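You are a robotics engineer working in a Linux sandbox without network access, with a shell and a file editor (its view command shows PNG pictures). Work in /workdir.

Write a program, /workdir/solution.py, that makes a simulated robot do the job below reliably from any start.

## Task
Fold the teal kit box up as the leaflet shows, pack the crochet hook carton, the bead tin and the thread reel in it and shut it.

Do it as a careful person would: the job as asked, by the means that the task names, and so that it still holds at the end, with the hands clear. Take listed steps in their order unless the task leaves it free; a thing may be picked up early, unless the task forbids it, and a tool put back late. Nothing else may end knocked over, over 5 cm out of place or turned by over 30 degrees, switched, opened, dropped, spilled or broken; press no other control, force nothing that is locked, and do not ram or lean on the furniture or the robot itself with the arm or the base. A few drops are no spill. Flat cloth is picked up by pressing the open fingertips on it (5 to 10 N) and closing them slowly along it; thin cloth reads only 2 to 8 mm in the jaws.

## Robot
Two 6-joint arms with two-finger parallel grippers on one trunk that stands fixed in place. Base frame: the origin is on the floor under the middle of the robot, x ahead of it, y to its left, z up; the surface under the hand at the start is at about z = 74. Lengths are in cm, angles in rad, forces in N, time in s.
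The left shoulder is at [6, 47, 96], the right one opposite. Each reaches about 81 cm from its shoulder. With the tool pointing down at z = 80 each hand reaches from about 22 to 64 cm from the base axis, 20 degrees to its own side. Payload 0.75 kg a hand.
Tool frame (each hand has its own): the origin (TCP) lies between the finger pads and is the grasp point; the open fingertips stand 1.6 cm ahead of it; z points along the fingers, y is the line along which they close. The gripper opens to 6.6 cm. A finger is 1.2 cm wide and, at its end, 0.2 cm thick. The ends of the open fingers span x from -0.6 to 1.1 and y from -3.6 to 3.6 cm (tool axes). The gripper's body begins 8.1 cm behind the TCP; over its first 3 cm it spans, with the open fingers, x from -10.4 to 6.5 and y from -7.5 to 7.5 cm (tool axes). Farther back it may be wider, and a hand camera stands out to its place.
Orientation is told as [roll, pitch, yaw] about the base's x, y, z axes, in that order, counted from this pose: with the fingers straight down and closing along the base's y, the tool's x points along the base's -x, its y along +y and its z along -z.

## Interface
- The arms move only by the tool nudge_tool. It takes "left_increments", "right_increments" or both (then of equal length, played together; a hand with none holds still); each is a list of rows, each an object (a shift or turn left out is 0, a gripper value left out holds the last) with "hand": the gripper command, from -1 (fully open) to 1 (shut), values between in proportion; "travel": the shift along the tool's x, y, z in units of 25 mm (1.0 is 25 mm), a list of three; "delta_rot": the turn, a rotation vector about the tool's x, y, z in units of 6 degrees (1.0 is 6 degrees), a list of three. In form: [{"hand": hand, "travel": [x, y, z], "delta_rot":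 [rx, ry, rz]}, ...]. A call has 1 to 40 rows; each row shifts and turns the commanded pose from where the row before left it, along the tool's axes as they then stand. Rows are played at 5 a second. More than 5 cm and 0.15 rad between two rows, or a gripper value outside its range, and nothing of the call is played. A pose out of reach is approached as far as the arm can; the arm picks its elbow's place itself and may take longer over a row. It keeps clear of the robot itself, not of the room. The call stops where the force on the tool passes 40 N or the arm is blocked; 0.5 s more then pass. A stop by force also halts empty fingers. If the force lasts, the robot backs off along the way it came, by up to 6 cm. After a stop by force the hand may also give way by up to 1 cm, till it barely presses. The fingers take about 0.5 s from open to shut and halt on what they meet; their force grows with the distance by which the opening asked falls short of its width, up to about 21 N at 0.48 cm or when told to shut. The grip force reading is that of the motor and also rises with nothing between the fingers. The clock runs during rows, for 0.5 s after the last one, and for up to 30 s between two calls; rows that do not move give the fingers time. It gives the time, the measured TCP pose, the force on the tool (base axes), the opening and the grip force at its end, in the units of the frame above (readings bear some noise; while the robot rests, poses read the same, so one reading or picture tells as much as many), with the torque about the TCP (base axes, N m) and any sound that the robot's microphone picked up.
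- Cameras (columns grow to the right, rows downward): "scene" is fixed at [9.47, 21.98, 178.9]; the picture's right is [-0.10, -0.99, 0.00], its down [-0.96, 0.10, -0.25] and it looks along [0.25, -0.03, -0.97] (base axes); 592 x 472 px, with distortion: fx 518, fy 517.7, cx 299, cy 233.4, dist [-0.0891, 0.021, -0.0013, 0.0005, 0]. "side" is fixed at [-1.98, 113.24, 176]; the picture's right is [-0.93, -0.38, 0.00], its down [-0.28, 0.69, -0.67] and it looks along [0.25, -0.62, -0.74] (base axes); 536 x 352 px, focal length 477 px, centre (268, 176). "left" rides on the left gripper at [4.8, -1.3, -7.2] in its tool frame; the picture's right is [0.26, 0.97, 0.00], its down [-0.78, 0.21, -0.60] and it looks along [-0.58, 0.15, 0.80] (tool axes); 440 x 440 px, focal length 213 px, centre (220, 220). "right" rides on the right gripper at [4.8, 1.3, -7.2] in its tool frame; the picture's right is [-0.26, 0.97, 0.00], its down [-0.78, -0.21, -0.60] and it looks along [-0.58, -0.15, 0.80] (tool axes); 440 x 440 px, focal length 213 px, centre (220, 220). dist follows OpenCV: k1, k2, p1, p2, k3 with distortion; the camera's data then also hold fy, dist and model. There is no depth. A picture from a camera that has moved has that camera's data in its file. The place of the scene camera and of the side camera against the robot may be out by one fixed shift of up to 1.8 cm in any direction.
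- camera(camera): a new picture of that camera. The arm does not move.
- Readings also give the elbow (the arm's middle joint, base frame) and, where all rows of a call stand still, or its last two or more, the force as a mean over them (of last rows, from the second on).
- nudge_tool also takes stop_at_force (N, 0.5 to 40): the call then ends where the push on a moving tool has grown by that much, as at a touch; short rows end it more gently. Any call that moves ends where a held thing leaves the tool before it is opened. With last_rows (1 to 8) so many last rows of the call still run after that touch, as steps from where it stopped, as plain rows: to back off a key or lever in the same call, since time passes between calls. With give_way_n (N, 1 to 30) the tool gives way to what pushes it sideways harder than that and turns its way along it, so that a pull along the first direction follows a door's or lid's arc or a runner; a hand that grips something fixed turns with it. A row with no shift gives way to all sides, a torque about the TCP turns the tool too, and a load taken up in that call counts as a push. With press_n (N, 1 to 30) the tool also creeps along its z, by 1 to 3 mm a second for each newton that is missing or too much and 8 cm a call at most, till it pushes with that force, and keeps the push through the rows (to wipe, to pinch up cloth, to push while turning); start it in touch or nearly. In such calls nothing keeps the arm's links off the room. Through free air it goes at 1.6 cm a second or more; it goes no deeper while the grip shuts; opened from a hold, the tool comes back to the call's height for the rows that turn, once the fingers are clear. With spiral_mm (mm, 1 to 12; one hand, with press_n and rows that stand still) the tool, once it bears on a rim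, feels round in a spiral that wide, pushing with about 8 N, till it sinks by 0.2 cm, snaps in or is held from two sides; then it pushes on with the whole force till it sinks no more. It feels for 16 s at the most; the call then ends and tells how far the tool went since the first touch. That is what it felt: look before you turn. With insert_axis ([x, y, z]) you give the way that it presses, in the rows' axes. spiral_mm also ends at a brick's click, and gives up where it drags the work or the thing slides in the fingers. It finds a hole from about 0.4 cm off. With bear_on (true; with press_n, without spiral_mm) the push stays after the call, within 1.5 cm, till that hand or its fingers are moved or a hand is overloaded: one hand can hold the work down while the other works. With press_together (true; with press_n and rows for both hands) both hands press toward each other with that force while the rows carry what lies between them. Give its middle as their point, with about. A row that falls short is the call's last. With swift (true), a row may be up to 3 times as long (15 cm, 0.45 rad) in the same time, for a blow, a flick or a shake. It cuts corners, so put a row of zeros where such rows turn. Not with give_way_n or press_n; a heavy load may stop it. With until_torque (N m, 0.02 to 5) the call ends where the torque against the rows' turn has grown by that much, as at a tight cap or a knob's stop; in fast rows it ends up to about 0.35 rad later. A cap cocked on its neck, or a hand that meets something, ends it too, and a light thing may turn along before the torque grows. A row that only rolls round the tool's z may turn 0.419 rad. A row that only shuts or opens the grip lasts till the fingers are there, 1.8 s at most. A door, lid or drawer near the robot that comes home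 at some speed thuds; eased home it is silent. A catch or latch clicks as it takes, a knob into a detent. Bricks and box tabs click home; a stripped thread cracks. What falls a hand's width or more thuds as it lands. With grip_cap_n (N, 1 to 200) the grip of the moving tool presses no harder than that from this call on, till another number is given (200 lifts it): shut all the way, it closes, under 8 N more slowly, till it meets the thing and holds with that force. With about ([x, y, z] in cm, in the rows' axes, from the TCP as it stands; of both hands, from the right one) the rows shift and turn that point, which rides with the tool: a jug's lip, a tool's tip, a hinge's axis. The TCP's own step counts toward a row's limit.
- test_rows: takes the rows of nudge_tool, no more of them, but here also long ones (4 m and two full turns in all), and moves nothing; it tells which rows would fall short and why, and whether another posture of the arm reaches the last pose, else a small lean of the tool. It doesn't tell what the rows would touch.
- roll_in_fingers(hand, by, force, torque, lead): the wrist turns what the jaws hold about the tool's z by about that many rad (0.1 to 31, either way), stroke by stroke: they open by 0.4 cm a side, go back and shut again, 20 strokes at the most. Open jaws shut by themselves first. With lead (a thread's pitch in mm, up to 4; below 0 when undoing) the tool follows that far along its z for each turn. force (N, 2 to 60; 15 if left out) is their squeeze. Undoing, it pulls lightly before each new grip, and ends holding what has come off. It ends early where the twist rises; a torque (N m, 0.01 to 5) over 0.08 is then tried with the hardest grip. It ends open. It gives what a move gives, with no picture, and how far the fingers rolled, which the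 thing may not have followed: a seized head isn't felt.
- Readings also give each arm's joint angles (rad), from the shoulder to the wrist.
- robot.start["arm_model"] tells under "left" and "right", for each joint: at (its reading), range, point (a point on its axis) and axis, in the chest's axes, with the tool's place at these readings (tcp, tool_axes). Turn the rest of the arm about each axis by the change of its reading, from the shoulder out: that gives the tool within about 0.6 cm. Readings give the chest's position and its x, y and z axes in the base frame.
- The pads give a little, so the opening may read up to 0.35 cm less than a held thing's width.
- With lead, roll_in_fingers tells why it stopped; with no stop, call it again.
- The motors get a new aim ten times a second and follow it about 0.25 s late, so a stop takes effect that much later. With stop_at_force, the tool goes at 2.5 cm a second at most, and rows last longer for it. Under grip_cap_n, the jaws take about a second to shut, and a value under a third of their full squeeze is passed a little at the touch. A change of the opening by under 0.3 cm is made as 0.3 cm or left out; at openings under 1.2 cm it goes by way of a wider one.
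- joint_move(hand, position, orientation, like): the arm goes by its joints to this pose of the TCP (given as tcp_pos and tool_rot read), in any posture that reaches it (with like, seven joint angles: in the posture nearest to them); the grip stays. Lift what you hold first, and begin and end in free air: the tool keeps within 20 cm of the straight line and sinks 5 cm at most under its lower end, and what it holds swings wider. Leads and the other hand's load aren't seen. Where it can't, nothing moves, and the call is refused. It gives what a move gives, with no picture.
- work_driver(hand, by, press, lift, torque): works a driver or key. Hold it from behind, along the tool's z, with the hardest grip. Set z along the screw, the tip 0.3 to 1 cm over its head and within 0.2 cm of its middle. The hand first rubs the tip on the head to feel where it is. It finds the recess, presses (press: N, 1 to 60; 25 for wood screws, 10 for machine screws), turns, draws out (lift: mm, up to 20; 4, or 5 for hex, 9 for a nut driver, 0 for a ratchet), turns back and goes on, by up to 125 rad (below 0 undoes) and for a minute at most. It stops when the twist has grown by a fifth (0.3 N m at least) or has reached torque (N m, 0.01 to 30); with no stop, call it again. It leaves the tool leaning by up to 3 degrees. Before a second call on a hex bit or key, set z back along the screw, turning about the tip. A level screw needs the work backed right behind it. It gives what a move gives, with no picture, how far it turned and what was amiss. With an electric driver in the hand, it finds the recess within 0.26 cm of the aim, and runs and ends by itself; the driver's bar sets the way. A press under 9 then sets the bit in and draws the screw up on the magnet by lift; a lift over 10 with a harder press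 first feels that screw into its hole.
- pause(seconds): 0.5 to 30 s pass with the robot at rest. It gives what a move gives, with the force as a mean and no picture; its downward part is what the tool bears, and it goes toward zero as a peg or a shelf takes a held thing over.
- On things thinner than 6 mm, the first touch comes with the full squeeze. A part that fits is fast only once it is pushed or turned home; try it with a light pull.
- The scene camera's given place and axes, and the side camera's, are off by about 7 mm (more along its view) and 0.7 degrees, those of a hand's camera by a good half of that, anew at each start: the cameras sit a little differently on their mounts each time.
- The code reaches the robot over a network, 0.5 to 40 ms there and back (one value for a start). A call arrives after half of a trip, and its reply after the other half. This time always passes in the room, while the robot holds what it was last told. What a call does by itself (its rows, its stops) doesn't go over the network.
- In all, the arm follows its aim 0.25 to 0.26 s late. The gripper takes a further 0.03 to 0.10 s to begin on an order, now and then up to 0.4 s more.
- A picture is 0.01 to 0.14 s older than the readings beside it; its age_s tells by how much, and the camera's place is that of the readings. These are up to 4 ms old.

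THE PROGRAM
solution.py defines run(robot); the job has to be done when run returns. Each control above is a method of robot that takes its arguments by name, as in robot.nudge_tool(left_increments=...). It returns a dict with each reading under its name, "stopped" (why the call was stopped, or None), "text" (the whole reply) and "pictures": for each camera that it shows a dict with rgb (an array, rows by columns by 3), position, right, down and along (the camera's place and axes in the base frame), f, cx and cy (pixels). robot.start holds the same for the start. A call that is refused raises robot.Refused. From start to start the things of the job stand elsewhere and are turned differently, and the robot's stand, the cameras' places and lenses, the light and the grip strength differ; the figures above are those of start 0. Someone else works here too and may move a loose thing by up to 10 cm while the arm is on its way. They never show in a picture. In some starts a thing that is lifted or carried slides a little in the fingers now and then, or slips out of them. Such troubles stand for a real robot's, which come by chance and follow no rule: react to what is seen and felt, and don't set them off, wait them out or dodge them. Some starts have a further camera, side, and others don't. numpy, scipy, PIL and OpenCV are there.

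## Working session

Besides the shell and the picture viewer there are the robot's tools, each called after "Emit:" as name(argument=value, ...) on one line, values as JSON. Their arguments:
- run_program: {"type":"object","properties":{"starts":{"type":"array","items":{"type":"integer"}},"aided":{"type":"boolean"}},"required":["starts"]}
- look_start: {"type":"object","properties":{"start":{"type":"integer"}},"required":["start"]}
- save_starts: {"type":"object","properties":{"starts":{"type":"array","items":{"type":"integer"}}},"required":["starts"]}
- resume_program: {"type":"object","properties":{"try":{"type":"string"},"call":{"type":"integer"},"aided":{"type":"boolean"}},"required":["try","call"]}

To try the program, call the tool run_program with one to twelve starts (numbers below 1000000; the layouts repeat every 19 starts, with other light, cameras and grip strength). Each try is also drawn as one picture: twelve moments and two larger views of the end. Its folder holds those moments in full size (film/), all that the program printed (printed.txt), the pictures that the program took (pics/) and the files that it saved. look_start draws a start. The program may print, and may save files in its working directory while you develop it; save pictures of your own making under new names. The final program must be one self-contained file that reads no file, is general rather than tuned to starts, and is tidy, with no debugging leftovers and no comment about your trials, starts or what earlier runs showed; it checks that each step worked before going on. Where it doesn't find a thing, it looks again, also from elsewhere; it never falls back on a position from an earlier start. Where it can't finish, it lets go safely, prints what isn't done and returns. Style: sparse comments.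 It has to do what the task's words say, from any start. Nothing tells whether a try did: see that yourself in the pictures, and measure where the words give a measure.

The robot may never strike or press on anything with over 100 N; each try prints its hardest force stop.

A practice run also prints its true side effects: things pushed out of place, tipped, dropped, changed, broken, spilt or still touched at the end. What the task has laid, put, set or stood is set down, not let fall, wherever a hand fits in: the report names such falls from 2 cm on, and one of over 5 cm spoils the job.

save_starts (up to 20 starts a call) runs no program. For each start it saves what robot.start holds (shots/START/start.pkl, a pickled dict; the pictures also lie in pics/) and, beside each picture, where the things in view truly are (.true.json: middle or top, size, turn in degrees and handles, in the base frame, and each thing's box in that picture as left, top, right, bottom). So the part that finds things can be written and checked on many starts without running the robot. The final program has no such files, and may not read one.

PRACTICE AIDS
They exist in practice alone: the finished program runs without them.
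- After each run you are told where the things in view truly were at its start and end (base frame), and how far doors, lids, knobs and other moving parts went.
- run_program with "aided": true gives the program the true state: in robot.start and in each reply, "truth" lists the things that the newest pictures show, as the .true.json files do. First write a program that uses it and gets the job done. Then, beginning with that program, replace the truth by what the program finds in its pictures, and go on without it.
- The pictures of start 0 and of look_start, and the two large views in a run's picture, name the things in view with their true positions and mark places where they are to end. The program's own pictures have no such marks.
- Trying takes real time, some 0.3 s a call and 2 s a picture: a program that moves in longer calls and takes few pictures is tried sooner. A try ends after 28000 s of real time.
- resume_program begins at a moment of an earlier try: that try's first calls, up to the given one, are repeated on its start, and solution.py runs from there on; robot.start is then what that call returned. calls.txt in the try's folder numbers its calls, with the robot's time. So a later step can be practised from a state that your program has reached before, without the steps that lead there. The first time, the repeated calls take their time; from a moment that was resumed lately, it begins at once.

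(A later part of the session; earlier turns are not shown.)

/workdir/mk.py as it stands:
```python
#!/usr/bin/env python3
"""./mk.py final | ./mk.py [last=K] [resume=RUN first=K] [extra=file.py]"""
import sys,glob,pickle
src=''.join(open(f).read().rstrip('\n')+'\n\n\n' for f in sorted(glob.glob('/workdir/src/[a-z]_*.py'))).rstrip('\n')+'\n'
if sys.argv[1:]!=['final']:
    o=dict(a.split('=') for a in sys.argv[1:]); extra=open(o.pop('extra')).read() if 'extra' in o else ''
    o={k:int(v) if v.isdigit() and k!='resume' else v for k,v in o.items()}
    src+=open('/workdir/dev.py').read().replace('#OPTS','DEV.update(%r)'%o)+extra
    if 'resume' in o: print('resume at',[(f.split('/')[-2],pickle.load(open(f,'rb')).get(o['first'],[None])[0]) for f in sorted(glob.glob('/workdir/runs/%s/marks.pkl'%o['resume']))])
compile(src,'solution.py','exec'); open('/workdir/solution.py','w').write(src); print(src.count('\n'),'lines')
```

```bash
cd /workdir && cat src/h_job.py src/d_items.py dev.py
```

```text
# ---------------------------------------------------------------- the job

PACKED = {'tin': (-3.8, -2), 'reel': (3.8, -2.2), 'carton': (0, 3.5)}


class Job(Folder):
    def make_room(self):
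        self.clear_way(FOLDING_PLACE)

    def fold_sides(self):
        box = self.box
        if max(box['near side'], box['far side']) < 10 and (box['x'] > 42.5 or self.crease('near side').pitch > 10):
            self.watch()
            self.drag_blank(FOLDING_PLACE + (1, 0))
        for name in sorted(('near side', 'far side'), reverse=box.point(-8.6, 1)[0] > 30):
            self.fold_flap(name, 86, FOLDING_PLACE)

    def crease_inner_wall(self):
        self.fold_flap('inner', 20.5, FOLDING_PLACE)

    def make_room_in_front(self):
        self.clear_way(PACKING_PLACE)

    def fold_wings(self):
        for name in ('far wing', 'near wing'):
            self.fold_flap(name, 89.5, PACKING_PLACE, 1.4)

    def fold_lid_flap(self):
        self.fold_flap('flap', 76, PACKING_PLACE)

    def place_of(self, name):
        return Spot(self.box.point(*PACKED[name])[:2], self.box['yaw'])

    def is_packed(self, name):
        """Whether a thing lies in its place, clear of where the flap and the wings come down."""
        spot, place = self.things[name], self.place_of(name)
        off = np.abs((spot.xy - place.xy) @ about(UP, place.heading)[:2, :2])
        if name == 'carton':
            return (off < (.7, 1.3)).all() and abs(sin(spot.heading - place.heading)) < .18
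        return (off < 1.2).all()

    def put_in(self, name):
        if self.reach('right', self.things[name].xy) > 61 and self.grip('right', name, self.place_of(name))[0] < -1.5:
            spot = self.spot_at_hand(name, WORKING_ROOM[1:2], self.others(name))
            if spot:
                self.carry('right', name, spot)
        self.carry('right', name, self.place_of(name), in_box=True)

    def pack(self):
        for _ in range(10):
            self.hands.stow('left')
            self.box.jostle(.5, 1.5)
            self.inspect('right', 0, 0)
            unseen = set(PACKED) - self.note_things(self.hands.picture('right'), PACKED, .2)
            for name in filter(self.is_packed, unseen):
                self.look_closely('right', name)
            loose = [name for name in PACKED if not self.is_packed(name)]
            if not loose:
                return
            try:
                self.put_in(loose[0])
            except Setback:
                self.let_go()
        raise Setback('the things are not all in the box')

    STEPS = (('find the blank', Bench.calibrate), ('make room', make_room), ('fold the sides', fold_sides),
             ('crease the inner wall', crease_inner_wall), ('make room in front', make_room_in_front),
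             ('fold the front ears', Folder.fold_front_ears), ('lock the front wall', Folder.fold_front),
             ('fold the back ears', Folder.fold_back_ears), ('fold the wings', fold_wings), ('fold the flap', fold_lid_flap),
             ('raise the back wall', Folder.crease_back), ('pack the things', pack), ('shut the lid', Folder.shut))

    def let_go(self):
        """Opens both hands where they are and lifts them clear."""
        hands = self.hands
        hands.pressing.clear()
        for hand in SHOULDER:
            try:
                here = hands.pose(hand)._replace(gap=min(OPEN, hands.gap(hand) + 1.5))
                hands.move(hand, here, here, raised(hand, here, 10), cap=200)
            except (Setback, hands.robot.Refused):
                hands.resync(hand)

    def attempt(self, step):
        for tries_left in (2, 1, 0):
            try:
                return step(self)
            except (Setback, self.hands.robot.Refused) as trouble:
                if not tries_left:
                    raise Failure(trouble)
                self.let_go()

    def work(self, first=0):
        for n, (_, step) in list(enumerate(self.STEPS))[first:]:
            try:
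                self.attempt(step)
            except Failure as trouble:
                print(f'Stopped, as {trouble}. Not done: {", ".join(name for name, _ in self.STEPS[n:])}.')
                self.let_go()
                break
        try:
            self.stow_both()
        except (Setback, self.hands.robot.Refused) as trouble:
            print(f'The hands are not stowed: {trouble}.')


def run(robot):
    Job(robot).work()
# ---------------------------------------------------------------- the things to pack

# hues and size of the coloured part seen from above, its height, and the thing's length and width
Kind = namedtuple('Kind', 'hues size level length width')
KINDS = {'tin': Kind((318, 356), (4.3, 4.3), 1.8, 4.9, 4.9),
         'reel': Kind((250, 295), (2.7, 2.7), 1.8, 4.2, 4.2),
         'carton': Kind((38, 66), (14.3, 3.3), .85, 14, 2.6)}
Spot = namedtuple('Spot', 'xy heading')


def sightings(name, picture, eye):
    """Patches of the thing's colour and size that stand out from their ground, as (misfit, spot), best first."""
    kind, plan, found = KINDS[name], Plan((14, -46), (76, 60), 6), []
    hsv = cv2.cvtColor(np.float32(cv2.GaussianBlur(picture.rgb, (0, 0), .6)), cv2.COLOR_RGB2HSV)

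    def coloured(least, slack):
        image = cv2.inRange(hsv, (kind.hues[0] - slack, least, 35), (kind.hues[1] + slack, 1, 255))
        return np.uint8(plan.of(picture, image, *eye, kind.level) > 127)

    for least in (.23, .38):
        faint, patches = coloured(.65 * least, 10), cv2.morphologyEx(coloured(least, 0), cv2.MORPH_CLOSE, disc(7))
        for contour in cv2.findContours(patches, cv2.RETR_EXTERNAL, cv2.CHAIN_APPROX_NONE)[0]:
            points = np.float32(contour[:, 0, ::-1] / plan.per_cm + plan.low)
            middle, sides, heading = cv2.minAreaRect(points)
            if min(sides) < 1.2 or cv2.contourArea(points) < .55 * np.prod(sides):
                continue
            misfit = np.hypot(*np.log((np.sort(sides)[::-1] + .2) / kind.size) * (1, .4 if name == 'carton' else 1))
            rim, inside = (cv2.drawContours(np.zeros_like(faint), [contour], 0, 1, width) for width in (20, -1))
            if misfit < .45 and faint[(rim > 0) & (cv2.dilate(inside, disc(11)) == 0)].mean() < .35:
                found.append((misfit, Spot(vec(*middle), heading + 90 * (sides[1] > sides[0]))))
    return sorted(found, key=lambda sighting: sighting[0])


def spine(name, spot):
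    """Points along a thing's middle, half its width from its outline."""
    reach = (KINDS[name].length - KINDS[name].width) / 2
    return spot.xy + np.outer(np.linspace(-reach, reach, int(reach) + 1), polar(spot.heading))


def room(points, name, spot):
    """The least distance from points on the table to a thing."""
    return np.linalg.norm(points[:, None] - spine(name, spot), axis=2).min() - KINDS[name].width / 2


def grip_axes(heading, tilt):
    """Tool axes with level jaws that close across the heading."""
    return about(UP, heading) @ frame(vec(sin(tilt), 0, -cos(tilt)), vec(0, 1, 0))


def hand_points(gap):
    """Points on the outside of the fingers and on the underside of the gripper, in tool axes."""
    points = [(.25 + a * wide, side * (gap / 2 + b * thick), z) for side in (-1, 1) for a in (-1, 0, 1) for b in (0, 1)
              for z, wide, thick in ((1.6, .6, .2), (0, 1.2, .9), (-1.6, 1.8, 1.6), (-3.4, 2.5, 2.3))]
    for xs, ys, z in (((-2.8, 2.3), (-7.7, -4, 0, 4, 7.7), -7), ((-10.5, -8, -5.5), (-2.3, 0, 2.3), -9.6), ((4.4, 6.6), (-2.3, 0, 2.3), -6.4)):
        points += [(x, y, z) for x in xs for y in ys]
    return np.array(points)


class Relief(Plan):
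    """How high the box, the other things and the robot's platform stand, with a narrow and with a wide berth."""

    def __init__(self, box, others):
        super().__init__(per_cm=4)
        heights = np.float32(25 * (self.xy[..., 0] < 19.3))
        shapes = [(box.point(0, 0)[:2] + corners[:, :2] @ about(UP, box['yaw'])[:2, :2].T, corners[:, 2].max(), .3)
                  for corners in box.corners() if corners[:, 2].max() > 1]
        shapes += [(spine(name, spot)[[0, -1]], 1.9, KINDS[name].width) for name, spot in others]
        for points, height, width in sorted(shapes, key=lambda shape: shape[1]):
            cells = self.cells(points)[:, ::-1].copy()
            cv2.fillConvexPoly(heights, cells, height)
            cv2.polylines(heights, [cells], True, height, int(width * self.per_cm))
        self.layers = [cv2.dilate(heights, disc(size)) for size in (3, 9)]

    def crowding(self, points):
        cells, h = tuple(self.cells(points[:, :2]).T), points[:, 2] - TABLE
        return sum(weight * ((layer[cells] > 0) & (h < layer[cells] + more)).any()
                   for layer, more, weight in zip(self.layers, (0, .8), (1.5, .4)))


def grips(hand, name, here, there, relief):
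    """How well a hand can take a thing here and set it down there, and its axes for both."""
    def rate(spot, R):
        ways = [tip_at(vec(*spot.xy, TABLE + h), R) for h in (.5, 7)]
        points = ways[0].p + hand_points(KINDS[name].width + (1.7 if spot is here else 1)) @ R.T
        return min(margin(hand, ways), .5) - relief.crowding(points) + .05 * R[:, 0] @ unit((SHOULDER[hand] - ways[0].p) * FLAT)

    def best(spot, tilt):
        headings = spot.heading + np.arange(0, 360, 180 if name == 'carton' else 22.5)
        return max(((rate(spot, R), R) for R in (grip_axes(h, tilt) for h in headings)), key=lambda pair: pair[0])

    options = []
    for tilt in (0, 10, -10, 20, -20, 30, -30, 40):
        taking, setting = best(here, tilt), best(there, tilt)
        options.append((taking[0] + setting[0] - 1 - .008 * abs(tilt), taking[1], setting[1]))
    return max(options, key=lambda option: option[0])


# ================================================================ dev layer
import pickle, traceback, glob, time
DEV = dict(resume=None, first=0, last=99, verbose=0)
#OPTS
NAMES={'left side':'near side','right side':'far side','left front ear':'near front ear','right front ear':'far front ear','left back ear':'near back ear','right back ear':'far back ear','front wall':'front','wall top':'top','inner wall':'inner','back wall':'back','lid':'lid','lid flap':'flap','left lid wing':'near wing','right lid wing':'far wing','crochet hook carton':'carton','bead tin':'tin','thread reel':'reel','box':'box'}
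def short(k): return {'flap':'fl','front':'fw','back':'bw','inner':'iw'}.get(k) or ''.join(w[0] for w in k.split())
class Spy:
    def __init__(s,robot): s.r=robot; s.start=robot.start; s.Refused=robot.Refused; s.n=0; s.log=[]; s.T={}; s.text=[]; s.job=None; s.tag=''; s.misses=[]; s.looks=[]; s.bias=np.zeros(3); s.take(robot.start)
    def take(s,r):
        for t in r.get('truth') or []:
            k=t['name'].replace('teal kit box ','').replace('teal kit ','')
            if k in NAMES: s.T[NAMES[k]]=dict(t,n=s.n)
        e=dict(r,n=s.n,tag=s.tag); e.pop('pictures',None); s.log.append(e)
    def say(s,*a): s.text.append('%3d '%s.n+' '.join(map(str,a)))
    def angles(s,fresh=False):
        if 'box' not in s.T: return ''
        b=s.T['box']; return ' '.join('%s=%.0f'%(short(k),s.T[k]['now']) for k in FOLDS if k in s.T and abs(s.T[k]['now'])>.5 and (not fresh or s.T[k]['n']==s.n))+' box %s %s t%s'%(b['centre'],b['yaw'],b['tilt'])
    def nudge_tool(s,**k):
        s.n+=1
        try: r=s.r.nudge_tool(**k)
        except s.Refused as e: s.say('REFUSED',e); raise
        s.take(r); H=s.job.hands; keep=H.reading; H.reading=r; out=''
        for a in SHOULDER:
            if a+'_increments' in k:
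                tip=about(UP,-s.job.box['yaw'])@(H.tip(a)-s.job.box.point(0,0)); out+=' %s%d (%.2f %.2f %.2f) g%.2f/%.0f F%s'%(a[0].upper(),len(k[a+'_increments']),*tip,r[a+'_finger_gap'],r[a+'_gripper_force'],np.round(r[a+'_contact_force']).astype(int).tolist())
        H.reading=keep
        extra=[l[:110] for l in r['text'].split('\n') if not l.startswith(('left_','right_','chest','time_s','left joints','right joints','stops so far'))]
        s.say('  .',s.tag,out,s.angles(1),*(['>>']+extra if extra else [])); return r
    def camera(s,camera):
        s.n+=1; r=s.r.camera(camera=camera); s.take(r)
        s.log[-1].update(camera=camera,data={k:v for k,v in r['pictures'][camera].items() if k!='rgb'},state=s.job.box.state.copy(),balls=[b for a in SHOULDER if a!=camera for b in arm_balls(s.job.hands.pose(a),vec(*s.job.hands.reading[a+'_elbow']),a)],open=camera in SHOULDER and s.job.hands.gap(camera)>6.1,joints=s.job.hands.joints(camera) if camera in SHOULDER else None); return r
    def pause(s,seconds): s.n+=1; r=s.r.pause(seconds=seconds); s.take(r); return r
def traced(cls,name):
    f=getattr(cls,name)
    def g(self,*a,**k):
        old=SPY.tag; SPY.tag=name
        if name not in ('travel','stow'): SPY.say(name,*[np.round(x,1).tolist() if isinstance(x,np.ndarray) else x for x in a if isinstance(x,(str,int,float,np.ndarray,Spot))])
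        try: return f(self,*a,**k)
        except Setback as e:
            if not getattr(e,'said',0): SPY.say('SETBACK',name,e); e.said=1; SPY.trouble.append('%d %s: %s'%(SPY.n,name,e))
            raise
        finally: SPY.tag=old
    setattr(cls,name,g)
for c,names in ((Hands,'travel'),(Bench,'slide_box carry find_things drag_blank'),(Folder,'lever_up overbend twist_ear crease_front roll_front_over press_home sweep_ear bear_on_front hold_down bring_lid_over tuck_flap')):
    for n in names.split():
        if hasattr(c,n): traced(c,n)
_observe=Tracker.observe; _misfit=Fit.misfit; _trim=Hands.trim
def misfit(self): SPY.quality=q=_misfit(self); return q
def trim(self,hand):
    p,a=self.pose(hand),self.aim[hand]; e=p.p-a.p; r=np.degrees(np.linalg.norm(turn_of(p.R@a.R.T))); SPY.misses.append((SPY.n,hand,*e,r))
    if np.linalg.norm(e)>.6 or r>1.5: SPY.say('  MISS',hand,e.round(2),'%.1f'%r)
    _trim(self,hand)
def observe(self,*pictures):
    loose=[k for k in FOLDS if self.spread(k)>1.8]; SPY.quality=(9,9,9); before=self.state.copy(),self.P.copy(); ok=_observe(self,*pictures); T=SPY.T; e=''; fix=[]
    SPY.looks.append(dict(n=SPY.n,before=before,ok=ok,pictures=[p.number for p in pictures]))
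    if 'box' in T:
        true=vec(*T['box']['centre'][:2],T['box']['yaw']); d=self.state[:3]-true
        if self.P[-1,-1]>0: SPY.bias=d*(1,1,0)
        d=d-SPY.bias; e='d(%.2f %.2f %.1f) '%tuple(d)
        if self.P[-1,-1]==0 and DEV.get('net'):
            if np.hypot(*d[:2])>.7 or abs(d[2])>2.5: fix.append('pose')
            fix+=[k for k in FOLDS if k in T and T[k]['n']>SPY.n-4 and self.spread(k)<4.5 and abs(T[k]['now']-self[k])>(16 if 'ear' in k or k in('top','inner') else 9)]
    SPY.say('  SEE' if ok else '  BLIND',''.join(p.camera[0] for p in pictures),'q%.2f %.2f %.0f'%tuple(SPY.quality),'(%.1f %.1f %.0f)'%(self['x'],self['y'],self['yaw']),e+' '.join('%s %.0f~%.0f%s'%(short(k),self[k],self.spread(k),'[%.0f]'%T[k]['now'] if k in T else '') for k in loose),'NET '+' '.join(map(short,fix)) if fix and ok else '')
    if fix and ok:
        SPY.trouble.append('%d net %s'%(SPY.n,','.join(map(short,fix))))
        for k,v in zip(('x','y','yaw'),true+SPY.bias): self.expect(k,v,.2)
        for k in fix:
            if k!='pose': self.expect(k,T[k]['now'],1)
    return ok
_picture=Hands.picture
def picture(self,camera): p=_picture(self,camera); p.number=SPY.n; return p
Tracker.observe,Fit.misfit,Hands.trim,Hands.picture=observe,misfit,trim,picture
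_note=Bench.note_things
def note(self,picture,names=KINDS,*a):
    shown=_note(self,picture,names,*a); SPY.say('  THINGS',picture.camera[0],*['%s %s h%.0f %s'%(n,self.things[n].xy.round(1),self.things[n].heading,(self.things[n].xy-SPY.T[n]['centre'][:2]).round(1) if n in SPY.T else '') if n in shown else n+' UNSEEN' for n in names]); return shown
Bench.note_things=note
_attempt=Job.attempt
def attempt(self,step):
    k=[s for _,s in self.STEPS].index(step); H=self.hands; H.robot=None
    SPY.marks[k]=SPY.n,pickle.dumps((self.box.state,self.box.P,self.box.mounts,{n:tuple(s) for n,s in self.things.items()},{a:tuple(w) for a,w in H.command.items()},{a:tuple(w) for a,w in H.aim.items()},H.load,H.lag,H.clear,{k:v for k,v in H.reading.items() if k!='pictures'},SPY.T,SPY.bias)); H.robot=SPY
    if k>DEV['last']: raise KeyboardInterrupt
    SPY.say('==',k,self.STEPS[k][0]); n=SPY.n
    try: return _attempt(self,step)
    finally: SPY.say('-- calls',SPY.n-n,SPY.angles()); SPY.summary.append('%d@%d'%(k,n))
Job.attempt=attempt
def run(robot):
    global SPY
    SPY=Spy(robot); SPY.marks={}; SPY.summary=[]; SPY.trouble=[]; job=SPY.job=Job.__new__(Job); t0=time.time()
    if DEV['resume']:
        H=job.hands=Hands.__new__(Hands); B=job.box=Tracker(); H.robot,H.tracker,H.pressing,H.heard=SPY,B,{},''
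        found=[(np.abs(np.array(pickle.loads(b)[9]['left_tcp_pos']+pickle.loads(b)[9]['right_tcp_pos'])-np.r_[robot.start['left_tcp_pos'],robot.start['right_tcp_pos']]).sum()+abs(pickle.loads(b)[9]['time_s']-robot.start['time_s'])/20,k,n,b,f) for f in glob.glob('/workdir/runs/%s/marks.pkl'%DEV['resume']) for k,(n,b) in pickle.load(open(f,'rb')).items() if k==DEV['first']]
        err,_,SPY.n,blob,f=min(found); print('resumed',f.split('/')[-2],'%.2f'%err)
        B.state,B.P,B.mounts,things,cmd,aim,H.load,H.lag,H.clear,H.reading,SPY.T,SPY.bias=pickle.loads(blob)
        job.things={n:Spot(*s) for n,s in things.items()}; H.command={a:Way(*w) for a,w in cmd.items()}; H.aim={a:Way(*w) for a,w in aim.items()}
    else: job.__init__(SPY)
    try: job.work(DEV['first'])
    except KeyboardInterrupt: pass
    except Exception: print(traceback.format_exc()[-900:])
    finally:
        open('trace.txt','w').write('\n'.join(SPY.text)+'\n'); pickle.dump(SPY.log,open('log.pkl','wb')); pickle.dump(SPY.marks,open('marks.pkl','wb')); pickle.dump((SPY.looks,SPY.misses),open('looks.pkl','wb'))
        print(' '.join(SPY.summary),'calls',SPY.n,'%.0fs'%(time.time()-t0)); print('; '.join(SPY.trouble)[:500]); print(SPY.angles())
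```

```bash
cd /workdir && ./mk.py && cat src/a_geom.py src/c_track.py
```

```text
1863 lines
"""Folds the teal kit box, packs the carton, the tin and the reel in it and shuts it.

Lengths are in cm, forces in N, joint angles in rad and all other angles in degrees.
Box axes: u runs from the near side to the far side, v from the front wall to the lid, h up from the table.
"""
import re
from collections import namedtuple
from functools import lru_cache

import cv2
import numpy as np
from scipy.spatial.transform import Rotation

TABLE = 74.0
UP = np.array([0.0, 0.0, 1.0])
FLAT = np.array([1.0, 1.0, 0.0])


class Setback(Exception):
    """A step did not go as planned and may be tried again."""


class Failure(Exception):
    """The job cannot be finished."""


def vec(*values):
    return np.array(values, float)


def unit(v):
    return np.asarray(v, float) / np.linalg.norm(v)


def cos(deg):
    return np.cos(np.radians(deg))


def sin(deg):
    return np.sin(np.radians(deg))


def polar(deg):
    return vec(cos(deg), sin(deg))


def wrap(rad):
    return (rad + np.pi) % (2 * np.pi) - np.pi


def cross(a, b):
    return vec(a[1] * b[2] - a[2] * b[1], a[2] * b[0] - a[0] * b[2], a[0] * b[1] - a[1] * b[0])


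def turned(rotvec):
    return cv2.Rodrigues(np.asarray(rotvec, float))[0]


def turn_of(R):
    return Rotation.from_matrix(R).as_rotvec()


def about(axis, deg):
    return turned(np.radians(deg) * np.asarray(axis, float))


def frame(z, y):
    z = unit(z)
    y = unit(y - z * (y @ z))
    return np.column_stack([cross(y, z), y, z])


# ---------------------------------------------------------------- arm kinematics

SHOULDER = {'left': vec(6, 47, 96), 'right': vec(6, -47, 96)}
UPPER_ARM, FOREARM, TOOL, ELBOW_CRANK = 30.594, 30.0, 20.0, np.arctan2(6, 30)
STIFFNESS = vec(90, 265, 227, 12, 37, 10)
OPEN = 6.6


def forearm_axes(waist, slope):
    out = vec(np.cos(waist), np.sin(waist), 0)
    side = vec(-out[1], out[0], 0)
    along = out * np.cos(slope) + UP * np.sin(slope)
    return out, side, along, cross(side, along)


def forward(hand, q):
    lift = np.pi / 2 - q[1] - ELBOW_CRANK
    out, side, along, down = forearm_axes(q[0], lift - q[2])
    wrist = SHOULDER[hand] + UPPER_ARM * (out * np.cos(lift) + UP * np.sin(lift)) + FOREARM * along
    z = along * np.cos(q[4]) + np.sin(q[4]) * (down * np.cos(q[3]) + side * np.sin(q[3]))
    hinge = unit(cross(along, z))
    return wrist + TOOL * z, frame(z, hinge * np.cos(q[5]) + cross(z, hinge) * np.sin(q[5]))


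def inverse(hand, p, R):
    """Joint angles for a TCP pose, or None beyond the arm's length."""
    z, y = R[:, 2], R[:, 1]
    w = p - TOOL * z - SHOULDER[hand]
    d = np.linalg.norm(w)
    if not 5 < d < UPPER_ARM + FOREARM - .05:
        return None
    waist = np.arctan2(w[1], w[0])
    lift = np.arcsin(w[2] / d) + np.arccos((UPPER_ARM ** 2 + d * d - FOREARM ** 2) / (2 * UPPER_ARM * d))
    elbow = np.arccos((d * d - UPPER_ARM ** 2 - FOREARM ** 2) / (2 * UPPER_ARM * FOREARM))
    _, side, along, down = forearm_axes(waist, lift - elbow)
    hinge = unit(cross(along, z))
    return vec(waist, np.pi / 2 - lift - ELBOW_CRANK, elbow, np.arctan2(z @ side, z @ down),
               np.arccos(np.clip(z @ along, -1, 1)), np.arctan2(cross(hinge, y) @ z, hinge @ y))


def margin(hand, way):
    """How far the poses keep from the arm's limits, roughly in cm; below 0 they come close to one."""
    worst = 9.0
    for p, R, *_ in way:
        q = inverse(hand, p, R)
        if q is None:
            return -9.0
        reach = np.linalg.norm(p - TOOL * R[:, 2] - SHOULDER[hand])
        worst = min(worst, 57.3 - reach, 10 * (q[4] - .3), 10 * (2.05 - q[4]), 10 * (2.85 - abs(q[5])),
                    20 * (1.14 - q[1]))
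    return worst


def friction_band(q):
    """Least and most by which weight and friction leave each joint off its command."""
    lift = np.pi / 2 - q[1] - ELBOW_CRANK
    slope = lift - q[2]
    hand = np.cos(slope) * np.cos(q[4]) + np.sin(slope) * np.sin(q[4]) * np.cos(q[3])
    shoulder = np.cos(lift) + .6 * np.cos(slope) + .15 * hand
    elbow = np.cos(slope) + .25 * hand
    return (vec(-.002, -.0267 + .0136 * shoulder, -.0173 + .0105 * elbow, -.004, -.0055, -.004),
            vec(.004, -.0007 + .0257 * shoulder, .0032 + .0063 * elbow, .004, .0047, .004))


def wind_up(hand, q, force):
    """By how much to command each joint too far so that the tool pushes with this force."""
    if not force.any():
        return np.zeros(6)
    p = forward(hand, q)[0]
    return vec(*[(forward(hand, q + d)[0] - p) @ force * 100 for d in np.eye(6) * 1e-4]) / STIFFNESS


# A waypoint: TCP pose, jaw opening (None keeps it) and the force to push with.
Way = namedtuple('Way', 'p R gap force', defaults=(None, np.zeros(3)))


def tip_at(point, R, gap=None, force=0, y=0.0, x=.25):
    """The waypoint that brings the point (x, y) of the fingertips' plane to a place."""
    return Way(point - R @ vec(x, y, 1.6), R, gap, force + np.zeros(3))


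def shifted(way, by):
    return way._replace(p=way.p + by)


def leaning(hand, point, lean, spin=0, bearing=0):
    """A tool orientation whose fingers point away from the shoulder by the angle lean."""
    out = about(UP, bearing) @ unit((point - SHOULDER[hand]) * FLAT)
    return frame(out * sin(lean) - UP * cos(lean), cross(UP, out)) @ about(UP, spin)


# ---------------------------------------------------------------- tracking the box and the arms' errors

class Fit:
    """Matches the box to several pictures at once.

    It varies z: for each picture a shift and a turn of the box before the camera, and then the loose folds.
    """

    def __init__(self, tracker, pictures):
        self.tracker, self.pictures, self.first_fold = tracker, pictures, 6 * len(pictures)
        self.loose = [tracker.index[name][0] for name in FOLDS if tracker.spread(name) > 1.8]
        self.sights = [tracker.sight(picture, tracker.state) for picture in pictures]
        self.pivots = [vec(0, 0, np.clip(t[2], 12, 200)) for _, t in self.sights]
        self.prior = self.linearised(tracker.state)[2]
        self.precision, self.z = np.linalg.inv(self.prior), np.zeros(len(self.prior))

    def coordinates(self, state):
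        parts = []
        for picture, (R0, t0), pivot in zip(self.pictures, self.sights, self.pivots):
            R, t = self.tracker.sight(picture, state)
            S = R @ R0.T
            parts += [t - pivot - S @ (t0 - pivot), np.degrees(turn_of(S))]
        return np.concatenate(parts + [(state - self.tracker.state)[self.loose]])

    def linearised(self, state):
        """z at a state, its derivative by the state, and its covariance with the play in the arms."""
        here = self.coordinates(state)
        H = np.column_stack([self.coordinates(state + d) - here for d in np.eye(len(state)) * .01]) / .01
        return here, H, H @ (self.tracker.P + np.diag(self.tracker.play ** 2)) @ H.T

    def view(self, n, z):
        (R, t), pivot, shift, S = self.sights[n], self.pivots[n], z[6 * n:][:3], turned(np.radians(z[6 * n + 3:][:3]))
        state = self.tracker.state.copy()
        state[self.loose] += z[self.first_fold:]
        return S @ R, S @ (t - pivot) + pivot + shift, self.tracker.angles(state)

    def residual(self, n, z, level):
        picture = self.pictures[n]
        return picture.residual(*self.view(n, z), level if picture.camera in SHOULDER else max(level // 2, 2))

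    def cost(self, z, level):
        return z @ self.precision @ z + sum(np.square(self.residual(n, z, level)).sum() for n in range(len(self.pictures)))

    def descend(self, level, rounds):
        """Gauss-Newton on pictures that are level times smaller. Returns the information that they hold."""
        cost, unit_steps = self.cost(self.z, level), np.eye(len(self.z))
        for _ in range(rounds):
            information, slope = np.zeros_like(self.prior), self.precision @ self.z
            for n, picture in enumerate(self.pictures):
                own = np.r_[6 * n:6 * n + 6, self.first_fold:len(self.z)]
                cm = .35 * level * self.pivots[n][2] / picture.K[0, 0]
                steps = np.minimum(cm * np.r_[1, 1, 2, 5, 5, 3, [10] * len(self.loose)], 6)
                J = np.stack([self.residual(n, self.z + d, level) - self.residual(n, self.z - d, level)
                              for d in steps[:, None] * unit_steps[own]]) / np.float32(2 * steps[:, None])
                information[np.ix_(own, own)] += J @ J.T
                slope[own] += J @ self.residual(n, self.z, level)
            start, before, dz = self.z, cost, -np.linalg.solve(information + self.precision, slope)
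            for stride in (.3, 1, 2, 4):
                trial = self.cost(start + stride * dz, level)
                if trial >= cost:
                    break
                self.z, cost = start + stride * dz, trial
            if before - cost < .5:
                break
        return information

    def scan(self, level):
        """Tries each fold that is little known at all of its likely angles."""
        for i in range(self.first_fold, len(self.z)):
            reach = 2.5 * np.sqrt(self.prior[i, i])
            if reach > 10:
                trials = np.tile(self.z, (2 * int(reach / 4) + 2, 1))
                trials[1:, i] = np.linspace(-reach, reach, len(trials) - 1)
                self.z = min(trials, key=lambda z: self.cost(z, level))

    def solve(self):
        blur = min(4 * np.sqrt(np.trace(self.prior[6 * n:, 6 * n:][:2, :2])) * picture.K[0, 0] / self.pivots[n][2]
                   for n, picture in enumerate(self.pictures))
        for level in (32, 16):
            if 3 * level < blur:
                self.descend(level, 5)
        for level in (8, 4):
            self.scan(level)
            self.descend(level, 7)
        return self.descend(2, 4)

    def misfit(self):
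        """The worst shares of missing and of surplus teal, and how unlikely z is."""
        shares = [picture.misfit(picture.render(*self.view(n, self.z))) for n, picture in enumerate(self.pictures)]
        return np.r_[np.max(shares, 0), self.z @ self.precision @ self.z]


class Tracker:
    """A Kalman filter over the box's pose, its folds, the joints' offsets and the cameras' mounts."""

    # for each unknown, its spread at the start and its play from picture to picture
    UNKNOWNS = {'x': ([9], [0]), 'y': ([9], [0]), 'yaw': ([30], [0]), **{name: ([.05], [0]) for name in FOLDS},
                'scene': ([1.2] * 3 + [.7] * 3, [.07] * 3 + [.03] * 3),
                **{hand: ([1.2, 1.2, 1.2, 3.5, 2.5, 2.5, .4, .4, .5, .3, .3, .3],
                          [.1, .1, .1, .3, .25, .25, .06, .06, .06, .1, .1, .1]) for hand in SHOULDER}}

    def __init__(self):
        self.spreads, self.play = (np.concatenate(part) for part in zip(*self.UNKNOWNS.values()))
        owners = np.array([name for name, (spreads, _) in self.UNKNOWNS.items() for _ in spreads])
        self.index = {name: np.flatnonzero(owners == name) for name in self.UNKNOWNS}
        self.mounts = {}
        self.restart((0, 0))

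    def restart(self, centre):
        self.P = np.diag(self.spreads ** 2)
        self.state = np.r_[centre, np.zeros(len(self.P) - 2)]

    def __getitem__(self, name):
        return float(self.state[self.index[name][0]])

    def spread(self, name):
        return float(np.sqrt(self.P[self.index[name][0], self.index[name][0]]))

    def expect(self, name, value, spread):
        i = self.index[name][0]
        self.state[i], self.P[i], self.P[:, i] = value, 0, 0
        self.P[i, i] = spread ** 2

    def guess(self, values):
        for name, (value, spread) in values.items():
            self.expect(name, value, spread)

    def loosen(self, name, spread):
        self.expect(name, self[name], np.hypot(self.spread(name), spread))

    def jostle(self, shift=1.1, turn=2.5):
        for name, spread in (('x', shift), ('y', shift), ('yaw', turn)):
            self.loosen(name, spread)

    def doubt(self):
        self.jostle(2, 6)
        for name in FOLDS:
            if abs(self[name]) > 3:
                self.expect(name, self[name], max(self.spread(name), 10))

    def settle(self, camera):
        """Takes a camera's calibration as final."""
        self.P[self.index[camera]], self.P[:, self.index[camera]] = 0, 0

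    def offsets(self, hand):
        return np.radians(self.state[self.index[hand][:6]])

    @staticmethod
    def angles(state):
        return tuple(state[3:3 + len(FOLDS)])

    def corners(self):
        return folded(self.angles(self.state))[0]

    def height(self):
        return self.corners()[..., 2].max()

    def direction(self, u, v, h=0.0):
        return about(UP, self['yaw']) @ vec(u, v, h)

    def point(self, u, v, h=0.0):
        return vec(self['x'], self['y'], TABLE) + self.direction(u, v, h)

    def eye(self, picture, state=None):
        """The camera's true place and axes."""
        error = (self.state if state is None else state)[self.index[picture.camera]]
        place, axes = picture.place + error[-6:-3], picture.axes
        if picture.camera in SHOULDER:
            p, R = forward(picture.camera, picture.joints + np.radians(error[:6]))
            place, axes = self.mounts[picture.camera]
            place, axes = p + R @ (place + error[-6:-3]), axes @ R.T
        return place, turned(np.radians(error[-3:])) @ axes

    def sight(self, picture, state):
        """Rotation and shift from the box's axes to the camera's."""
        place, axes = self.eye(picture, state)
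        return axes @ about(UP, state[2]), axes @ (vec(state[0], state[1], TABLE) - place)

    def expected(self, picture):
        return picture.render(*self.sight(picture, self.state), self.angles(self.state))

    def fit_fingertips(self, hand, pictures):
        """Corrects a hand camera's mount by where it sees the open fingertips."""
        gray = np.float32(np.percentile([p.rgb.max(2) for p in pictures], 70, axis=0))
        rows = self.index[hand][6:]

        def pixel(point, error):
            place, axes = self.mounts[hand]
            return pictures[0].pixels(turned(np.radians(error[3:])) @ axes @ (point - place - error[:3]))

        for side in (-1, 1):
            tip, error = vec(.25, 3.46 * side, 1.6), self.state[rows]
            expected = pixel(tip, error)
            along = unit(expected - pixel(vec(.25, 3.9 * side, -.5), error))
            corner = np.int32(expected) - 45
            patch = cv2.resize(gray[corner[1]:corner[1] + 90, corner[0]:corner[0] + 90], None, fx=3, fy=3)
            dark, light = np.percentile(patch, [8, 60])
            _, labels, stats, _ = cv2.connectedComponentsWithStats(np.uint8(patch <= dark + .4 * (light - dark)))
            finger = (np.argwhere(labels == 1 + stats[1:, 4].argmax())[:, ::-1] + .5) / 3 - .5 + corner
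            seen = np.mean([finger[(finger @ about(UP, a)[:2, :2] @ along).argmax()] for a in (-42, 42)], 0)
            H = np.zeros((2, len(self.state)))
            H[:, rows] = np.column_stack([pixel(tip, error + d) - expected for d in np.eye(6) * .01]) / .01
            inverse_spread = np.linalg.inv(H @ self.P @ H.T + np.eye(2))
            if (seen - expected) @ inverse_spread @ (seen - expected) < 16:
                gain = self.P @ H.T @ inverse_spread
                self.state += gain @ (seen - expected)
                self.P -= gain @ H @ self.P

    def screen(self, picture):
        """Leaves out of a picture what the robot's platform covers and the print on the lid."""
        place, axes = self.eye(picture)
        picture.cover((np.array([(-30, -70, 77), (20.5, -70, 77), (20.5, 70, 77), (-30, 70, 77)]) - place) @ axes.T)
        R, t = self.sight(picture, self.state)
        lid, normal = (part[list(PANELS).index('lid')] @ R.T for part in folded(self.angles(self.state))[:2])
        if normal @ (lid[0] + t) > 0:
            picture.cover(.84 * lid[:4] + .16 * lid[:4].mean(0) + t)

    def observe(self, *pictures):
        """Fits the box to pictures of one moment, each from another camera. Returns whether it fitted."""
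        for picture in pictures:
            self.screen(picture)
        pictures = [picture for picture in pictures if (self.expected(picture) * picture.known).sum() > 1500]
        if not pictures:
            return False
        fit = Fit(self, pictures)
        information = fit.solve()
        if (fit.misfit() > (.2, .15, 35 + 10 * len(pictures))).any():
            return False
        state = self.state
        for _ in range(3):
            here, H, prior = fit.linearised(state)
            gain, precision = self.P @ H.T, np.linalg.inv(prior)
            state = self.state + gain @ precision @ (fit.z - here + H @ (state - self.state))
        self.state = state
        self.P -= gain @ (precision - precision @ np.linalg.inv(precision + information) @ precision) @ gain.T
        self.P = (self.P + self.P.T) / 2
        return True

    def search(self, picture, turns):
        """Moves the estimate to where the box's outline, turned by one of the turns, matches a picture best."""
        plan = Plan()
        eye = self.eye(picture)
        found = plan.of(picture, (1.4 * picture.teal - .4) * picture.known, *eye)
        shape = plan.of(picture, self.expected(picture), *eye)
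        centre = ((vec(self['x'], self['y']) - plan.low) * plan.per_cm)[::-1]
        best = None
        for turn in turns:
            warp = cv2.getRotationMatrix2D(tuple(centre), turn, 1)
            warp[:, 2] += 80 - centre
            score = cv2.filter2D(found, -1, cv2.warpAffine(shape, warp, (161, 161)), borderType=cv2.BORDER_CONSTANT)
            if best is None or score.max() > best[0]:
                best = score.max(), plan.xy[np.unravel_index(score.argmax(), score.shape)], turn
        _, (x, y), turn = best
        self.guess({'x': (x, 2), 'y': (y, 2), 'yaw': (self['yaw'] + turn, 4)})
```

Emit:
run_program(starts=[32,34,35,36,37,23,24,25,26,21,22,28], aided=true)

```text
start 32: the program ran to its end; ended at 1078 s after 640 calls; force stops 9, the hardest at 41 N; side effects: none; picture: runs/056_start32/film.png
truly, at the start (base frame, cm): teal kit box middle [36.1, 18.3, 74.1], turned -15.0 degrees; crochet hook carton middle [41.5, -16.4, 74.8], turned 21.0 degrees; teal kit box inside top [36.1, 18.4, 74.2], turned -15.0 degrees; bead tin middle [32.0, -7.1, 74.9], turned -87.0 degrees; thread reel middle [51.9, -3.5, 74.9], turned -118.0 degrees; teal kit box back wall middle [38.9, 29.1, 74.1], turned to 0.0 degrees (shut 90.0, open 0.0); teal kit box right side middle [47.0, 15.5, 74.1], turned to 0.0 degrees (shut 90.0, open 0.0); teal kit box right back ear middle [49.8, 26.2, 74.1], turned to 0.0 degrees (shut 90.0, open 0.0); teal kit box left side middle [25.1, 21.2, 74.1], turned to 0.0 degrees (shut 90.0, open 0.0); teal kit box left back ear middle [28.0, 31.9, 74.1], turned to 0.0 degrees (shut 90.0, open 0.0); teal kit box inner wall middle [31.7, 1.9, 74.1], turned to -0.0 degrees (shut 90.0, open 0.0); teal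 kit box front wall middle [33.2, 7.5, 74.1], turned to 0.0 degrees (shut 90.0, open 0.0); teal kit box lid middle [41.6, 39.6, 74.1], turned to -0.0 degrees (shut 90.0, open 0.0); teal kit box wall top middle [32.5, 4.7, 74.1], turned to -0.0 degrees (shut 90.0, open 0.0); teal kit box right front ear middle [44.1, 4.7, 74.1], turned to 0.0 degrees (shut 90.0, open 0.0); teal kit box right lid wing middle [51.8, 37.3, 74.1], turned to 0.0 degrees (shut 90.0, open 0.0)
truly, at the end (base frame, cm): teal kit box middle [38.1, -0.6, 74.1], turned 1.0 degrees; crochet hook carton middle [38.1, 2.8, 75.0], turned 2.0 degrees; teal kit box inside top [38.1, -0.5, 74.2], turned 1.0 degrees; bead tin middle [34.7, -3.0, 75.1], turned -109.0 degrees; thread reel middle [42.1, -2.7, 75.1], turned 175.0 degrees; small bead cup middle [44.0, -68.5, 75.3], turned -90.0 degrees; teal kit box wall top middle [38.3, -8.9, 79.5], turned to 94.8 degrees (shut 90.0, open 0.0); teal kit box left front ear middle [32.6, -9.0, 76.8], turned to 89.6 degrees (shut 90.0, open 0.0); cone seat middle [40.0, -78.0, 75.1], turned -90.0 degrees; teal kit box front wall middle [38.3, -9.1, 76.8], turned to 89.5 degrees (shut 90.0, open 0.0); teal kit box left back ear middle [32.2, 7.5, 76.8], turned to 89.5 degrees (shut 90.0, open 0.0); teal kit box inner wall middle [38.3, -8.6, 76.8], turned to 84.4 degrees (shut 90.0, open 0.0); teal kit box lid flap middle [38.3, -8.2, 77.0], turned to 87.0 degrees (shut 90.0, open 0.0); teal kit box back wall middle [37.9, 8.0, 76.8], turned to 87.8 degrees (shut 90.0, open 0.0); teal kit box right front ear middle [44.0, -8.7, 76.8], turned to 89.6 degrees (shut 90.0, open 0.0)
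truly, parts that move: teal kit box back wall turns from 90 (shut) to 0 (open) degrees: 0 at the start, -11 to 90.5 on the way, 87.8 at the end; teal kit box right side turns from 90 (shut) to 0 (open) degrees: 0 at the start, 0 to 154.5 on the way, 89.8 at the end; teal kit box right back ear turns from 90 (shut) to 0 (open) degrees: 0 at the start, -50.2 to 90 on the way, 89.5 at the end; teal kit box left side turns from 90 (shut) to 0 (open) degrees: 0 at the start, 0 to 161 on the way, 89.9 at the end; teal kit box left back ear turns from 90 (shut) to 0 (open) degrees: 0 at the start, -71 to 91.7 on the way, 89.5 at the end; teal kit box inner wall turns from 90 (shut) to 0 (open) degrees: -0 at the start, -0.6 to 141.9 on the way, 84.4 at the end; teal kit box front wall turns from 90 (shut) to 0 (open) degrees: 0 at the start, -0.2 to 90.6 on the way, 89.5 at the end; teal kit box lid turns from 90 (shut) to 0 (open) degrees: -0 at the start, -0.2 to 92.9 on the way, 92.9 at the end
0@0 1@36 2@75 3@222 4@282 5@285 6@325 7@354 8@370 9@520 10@555 11@572 12@616 calls 640 981s
44 carry: the carton did not stay in the grip; 84 lever_up: a place is beyond the left arm
fw=90 t=95 iw=84 bw=88 l=93 fl=87 ns=90 nw=93 nfe=90 nbe=90 fs=90 fw=93 ffe=90 fbe=90 box [38.1, -0.6, 74.1] 1.0 t0

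start 34: the program ran to its end; ended at 1073 s after 658 calls; force stops 5, the hardest at 40 N; side effects: none; picture: runs/056_start34/film.png
truly, at the start (base frame, cm): teal kit box middle [43.2, 16.1, 74.1], turned 18.0 degrees; crochet hook carton middle [42.6, -19.0, 74.8], turned 20.0 degrees; teal kit box inside top [43.2, 16.2, 74.2], turned 18.0 degrees; bead tin middle [29.5, 0.0, 74.9], turned -104.0 degrees; thread reel middle [38.6, -8.1, 74.9], turned -57.0 degrees; teal kit box left side middle [32.5, 12.5, 74.1], turned to -0.0 degrees (shut 90.0, open 0.0); teal kit box back wall middle [39.7, 26.7, 74.1], turned to -0.0 degrees (shut 90.0, open 0.0); teal kit box left back ear middle [29.0, 23.1, 74.1], turned to 0.0 degrees (shut 90.0, open 0.0); teal kit box front wall middle [46.7, 5.5, 74.1], turned to -0.0 degrees (shut 90.0, open 0.0); teal kit box left front ear middle [36.0, 2.0, 74.1], turned to -0.0 degrees (shut 90.0, open 0.0); teal kit box right side middle [53.9, 19.7, 74.1], turned to -0.0 degrees (shut 90.0, open 0.0); teal kit box right back ear middle [50.4, 30.2, 74.1], turned to 0.0 degrees (shut 90.0, open 0.0); teal kit box wall top middle [47.6, 2.7, 74.1], turned to -0.0 degrees (shut 90.0, open 0.0); teal kit box lid middle [36.3, 36.9, 74.1], turned to 0.0 degrees (shut 90.0, open 0.0); teal kit box left lid wing middle [26.3, 34.0, 74.1], turned to 0.0 degrees (shut 90.0, open 0.0); teal kit box inner wall middle [48.5, -0.1, 74.1], turned to -0.0 degrees (shut 90.0, open 0.0)
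truly, at the end (base frame, cm): teal kit box middle [38.6, -0.7, 74.1], turned -1.0 degrees; crochet hook carton middle [38.5, 2.5, 75.0], turned -1.0 degrees; teal kit box inside top [38.6, -0.6, 74.2], turned -1.0 degrees; bead tin middle [35.1, -2.5, 75.1], turned -127.0 degrees; teal kit box wall top middle [38.5, -9.0, 79.5], turned to 94.8 degrees (shut 90.0, open 0.0); teal kit box left front ear middle [32.8, -8.9, 76.8], turned to 89.6 degrees (shut 90.0, open 0.0); teal kit box front wall middle [38.5, -9.2, 76.8], turned to 89.5 degrees (shut 90.0, open 0.0); teal kit box inner wall middle [38.5, -8.7, 76.8], turned to 84.4 degrees (shut 90.0, open 0.0); teal kit box lid flap middle [38.5, -8.3, 77.3], turned to 87.9 degrees (shut 90.0, open 0.0); teal kit box left back ear middle [33.0, 7.6, 76.8], turned to 89.5 degrees (shut 90.0, open 0.0); cone seat middle [45.0, -78.0, 75.1], turned -90.0 degrees; teal kit box back wall middle [38.7, 7.9, 76.8], turned to 87.8 degrees (shut 90.0, open 0.0); lime thread cone middle [54.0, -77.0, 79.9], turned -90.0 degrees
truly, parts that move: teal kit box left side turns from 90 (shut) to 0 (open) degrees: -0 at the start, -0 to 152.5 on the way, 89.7 at the end; teal kit box back wall turns from 90 (shut) to 0 (open) degrees: -0 at the start, -12.3 to 90.5 on the way, 87.8 at the end; teal kit box left back ear turns from 90 (shut) to 0 (open) degrees: 0 at the start, -37.9 to 91.7 on the way, 89.5 at the end; teal kit box front wall turns from 90 (shut) to 0 (open) degrees: -0 at the start, -0.3 to 90.6 on the way, 89.5 at the end; teal kit box left front ear turns from 90 (shut) to 0 (open) degrees: -0 at the start, -38 to 160.3 on the way, 89.6 at the end; teal kit box right side turns from 90 (shut) to 0 (open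) degrees: -0 at the start, -0 to 155 on the way, 89.7 at the end; teal kit box right back ear turns from 90 (shut) to 0 (open) degrees: 0 at the start, -48.8 to 93.1 on the way, 89.5 at the end; teal kit box wall top turns from 90 (shut) to 0 (open) degrees: -0 at the start, -1 to 96.2 on the way, 94.8 at the end
0@0 1@37 2@76 3@251 4@295 5@298 6@330 7@358 8@374 9@517 10@564 11@590 12@634 calls 658 1003s
45 carry: the carton did not stay in the grip
fw=90 t=95 iw=84 bw=88 l=92 fl=88 ns=90 nw=92 nfe=90 nbe=90 fs=90 fw=92 ffe=90 fbe=90 box [38.6, -0.7, 74.1] -1.0 t0

start 35: the program ran to its end; ended at 906 s after 509 calls; force stops 1, the hardest at 40 N; side effects: none; picture: runs/056_start35/film.png
truly, at the start (base frame, cm): teal kit box middle [47.1, 24.0, 74.1], turned -21.0 degrees; crochet hook carton middle [38.8, -11.5, 74.8], turned -11.0 degrees; teal kit box inside top [47.2, 24.2, 74.2], turned -21.0 degrees; bead tin middle [30.9, -1.8, 74.9], turned -125.0 degrees; thread reel middle [54.5, -2.9, 74.9], turned -121.0 degrees; teal kit box left front ear middle [32.6, 17.7, 74.1], turned to -0.0 degrees (shut 90.0, open 0.0); teal kit box left side middle [36.6, 28.1, 74.1], turned to -0.0 degrees (shut 90.0, open 0.0); teal kit box front wall middle [43.1, 13.6, 74.1], turned to -0.0 degrees (shut 90.0, open 0.0); teal kit box wall top middle [42.0, 10.9, 74.1], turned to -0.0 degrees (shut 90.0, open 0.0); teal kit box inner wall middle [41.0, 8.2, 74.1], turned to -0.0 degrees (shut 90.0, open 0.0); teal kit box left back ear middle [40.6, 38.5, 74.1], turned to 0.0 degrees (shut 90.0, open 0.0); teal kit box back wall middle [51.1, 34.5, 74.1], turned to -0.0 degrees (shut 90.0, open 0.0); teal kit box right front ear middle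 [53.6, 9.6, 74.1], turned to -0.0 degrees (shut 90.0, open 0.0); teal kit box right side middle [57.7, 20.0, 74.1], turned to -0.0 degrees (shut 90.0, open 0.0); teal kit box right back ear middle [61.6, 30.3, 74.1], turned to 0.0 degrees (shut 90.0, open 0.0); teal kit box left lid wing middle [45.5, 48.6, 74.1], turned to 0.0 degrees (shut 90.0, open 0.0)
truly, at the end (base frame, cm): teal kit box middle [39.4, -0.4, 74.1], turned 0.0 degrees; crochet hook carton middle [39.3, 3.1, 75.0], turned 0.0 degrees; teal kit box inside top [39.4, -0.3, 74.2], turned 0.0 degrees; bead tin middle [35.9, -2.5, 75.1], turned -169.0 degrees; thread reel middle [42.9, -2.6, 75.1], turned 167.0 degrees; small bead cup middle [49.0, -63.5, 75.3], turned -90.0 degrees; cone seat middle [45.0, -73.0, 75.1], turned -90.0 degrees; teal kit box wall top middle [39.4, -8.6, 79.5], turned to 94.8 degrees (shut 90.0, open 0.0); teal kit box left front ear middle [33.7, -8.6, 76.8], turned to 89.6 degrees (shut 90.0, open 0.0); lime thread cone middle [54.0, -72.0, 79.9], turned -90.0 degrees; teal kit box front wall middle [39.4, -8.9, 76.8], turned to 89.5 degrees (shut 90.0, open 0.0); teal kit box inner wall middle [39.4, -8.3, 76.8], turned to 84.4 degrees (shut 90.0, open 0.0); teal kit box left back ear middle [33.6, 7.9, 76.8], turned to 89.5 degrees (shut 90.0, open 0.0); teal kit box lid flap middle [39.4, -8.0, 76.6], turned to 85.8 degrees (shut 90.0, open 0.0); teal kit box back wall middle [39.4, 8.2, 76.8], turned to 87.9 degrees (shut 90.0, open 0.0); teal kit box right front ear middle [45.0, -8.6, 76.8], turned to 89.6 degrees (shut 90.0, open 0.0)
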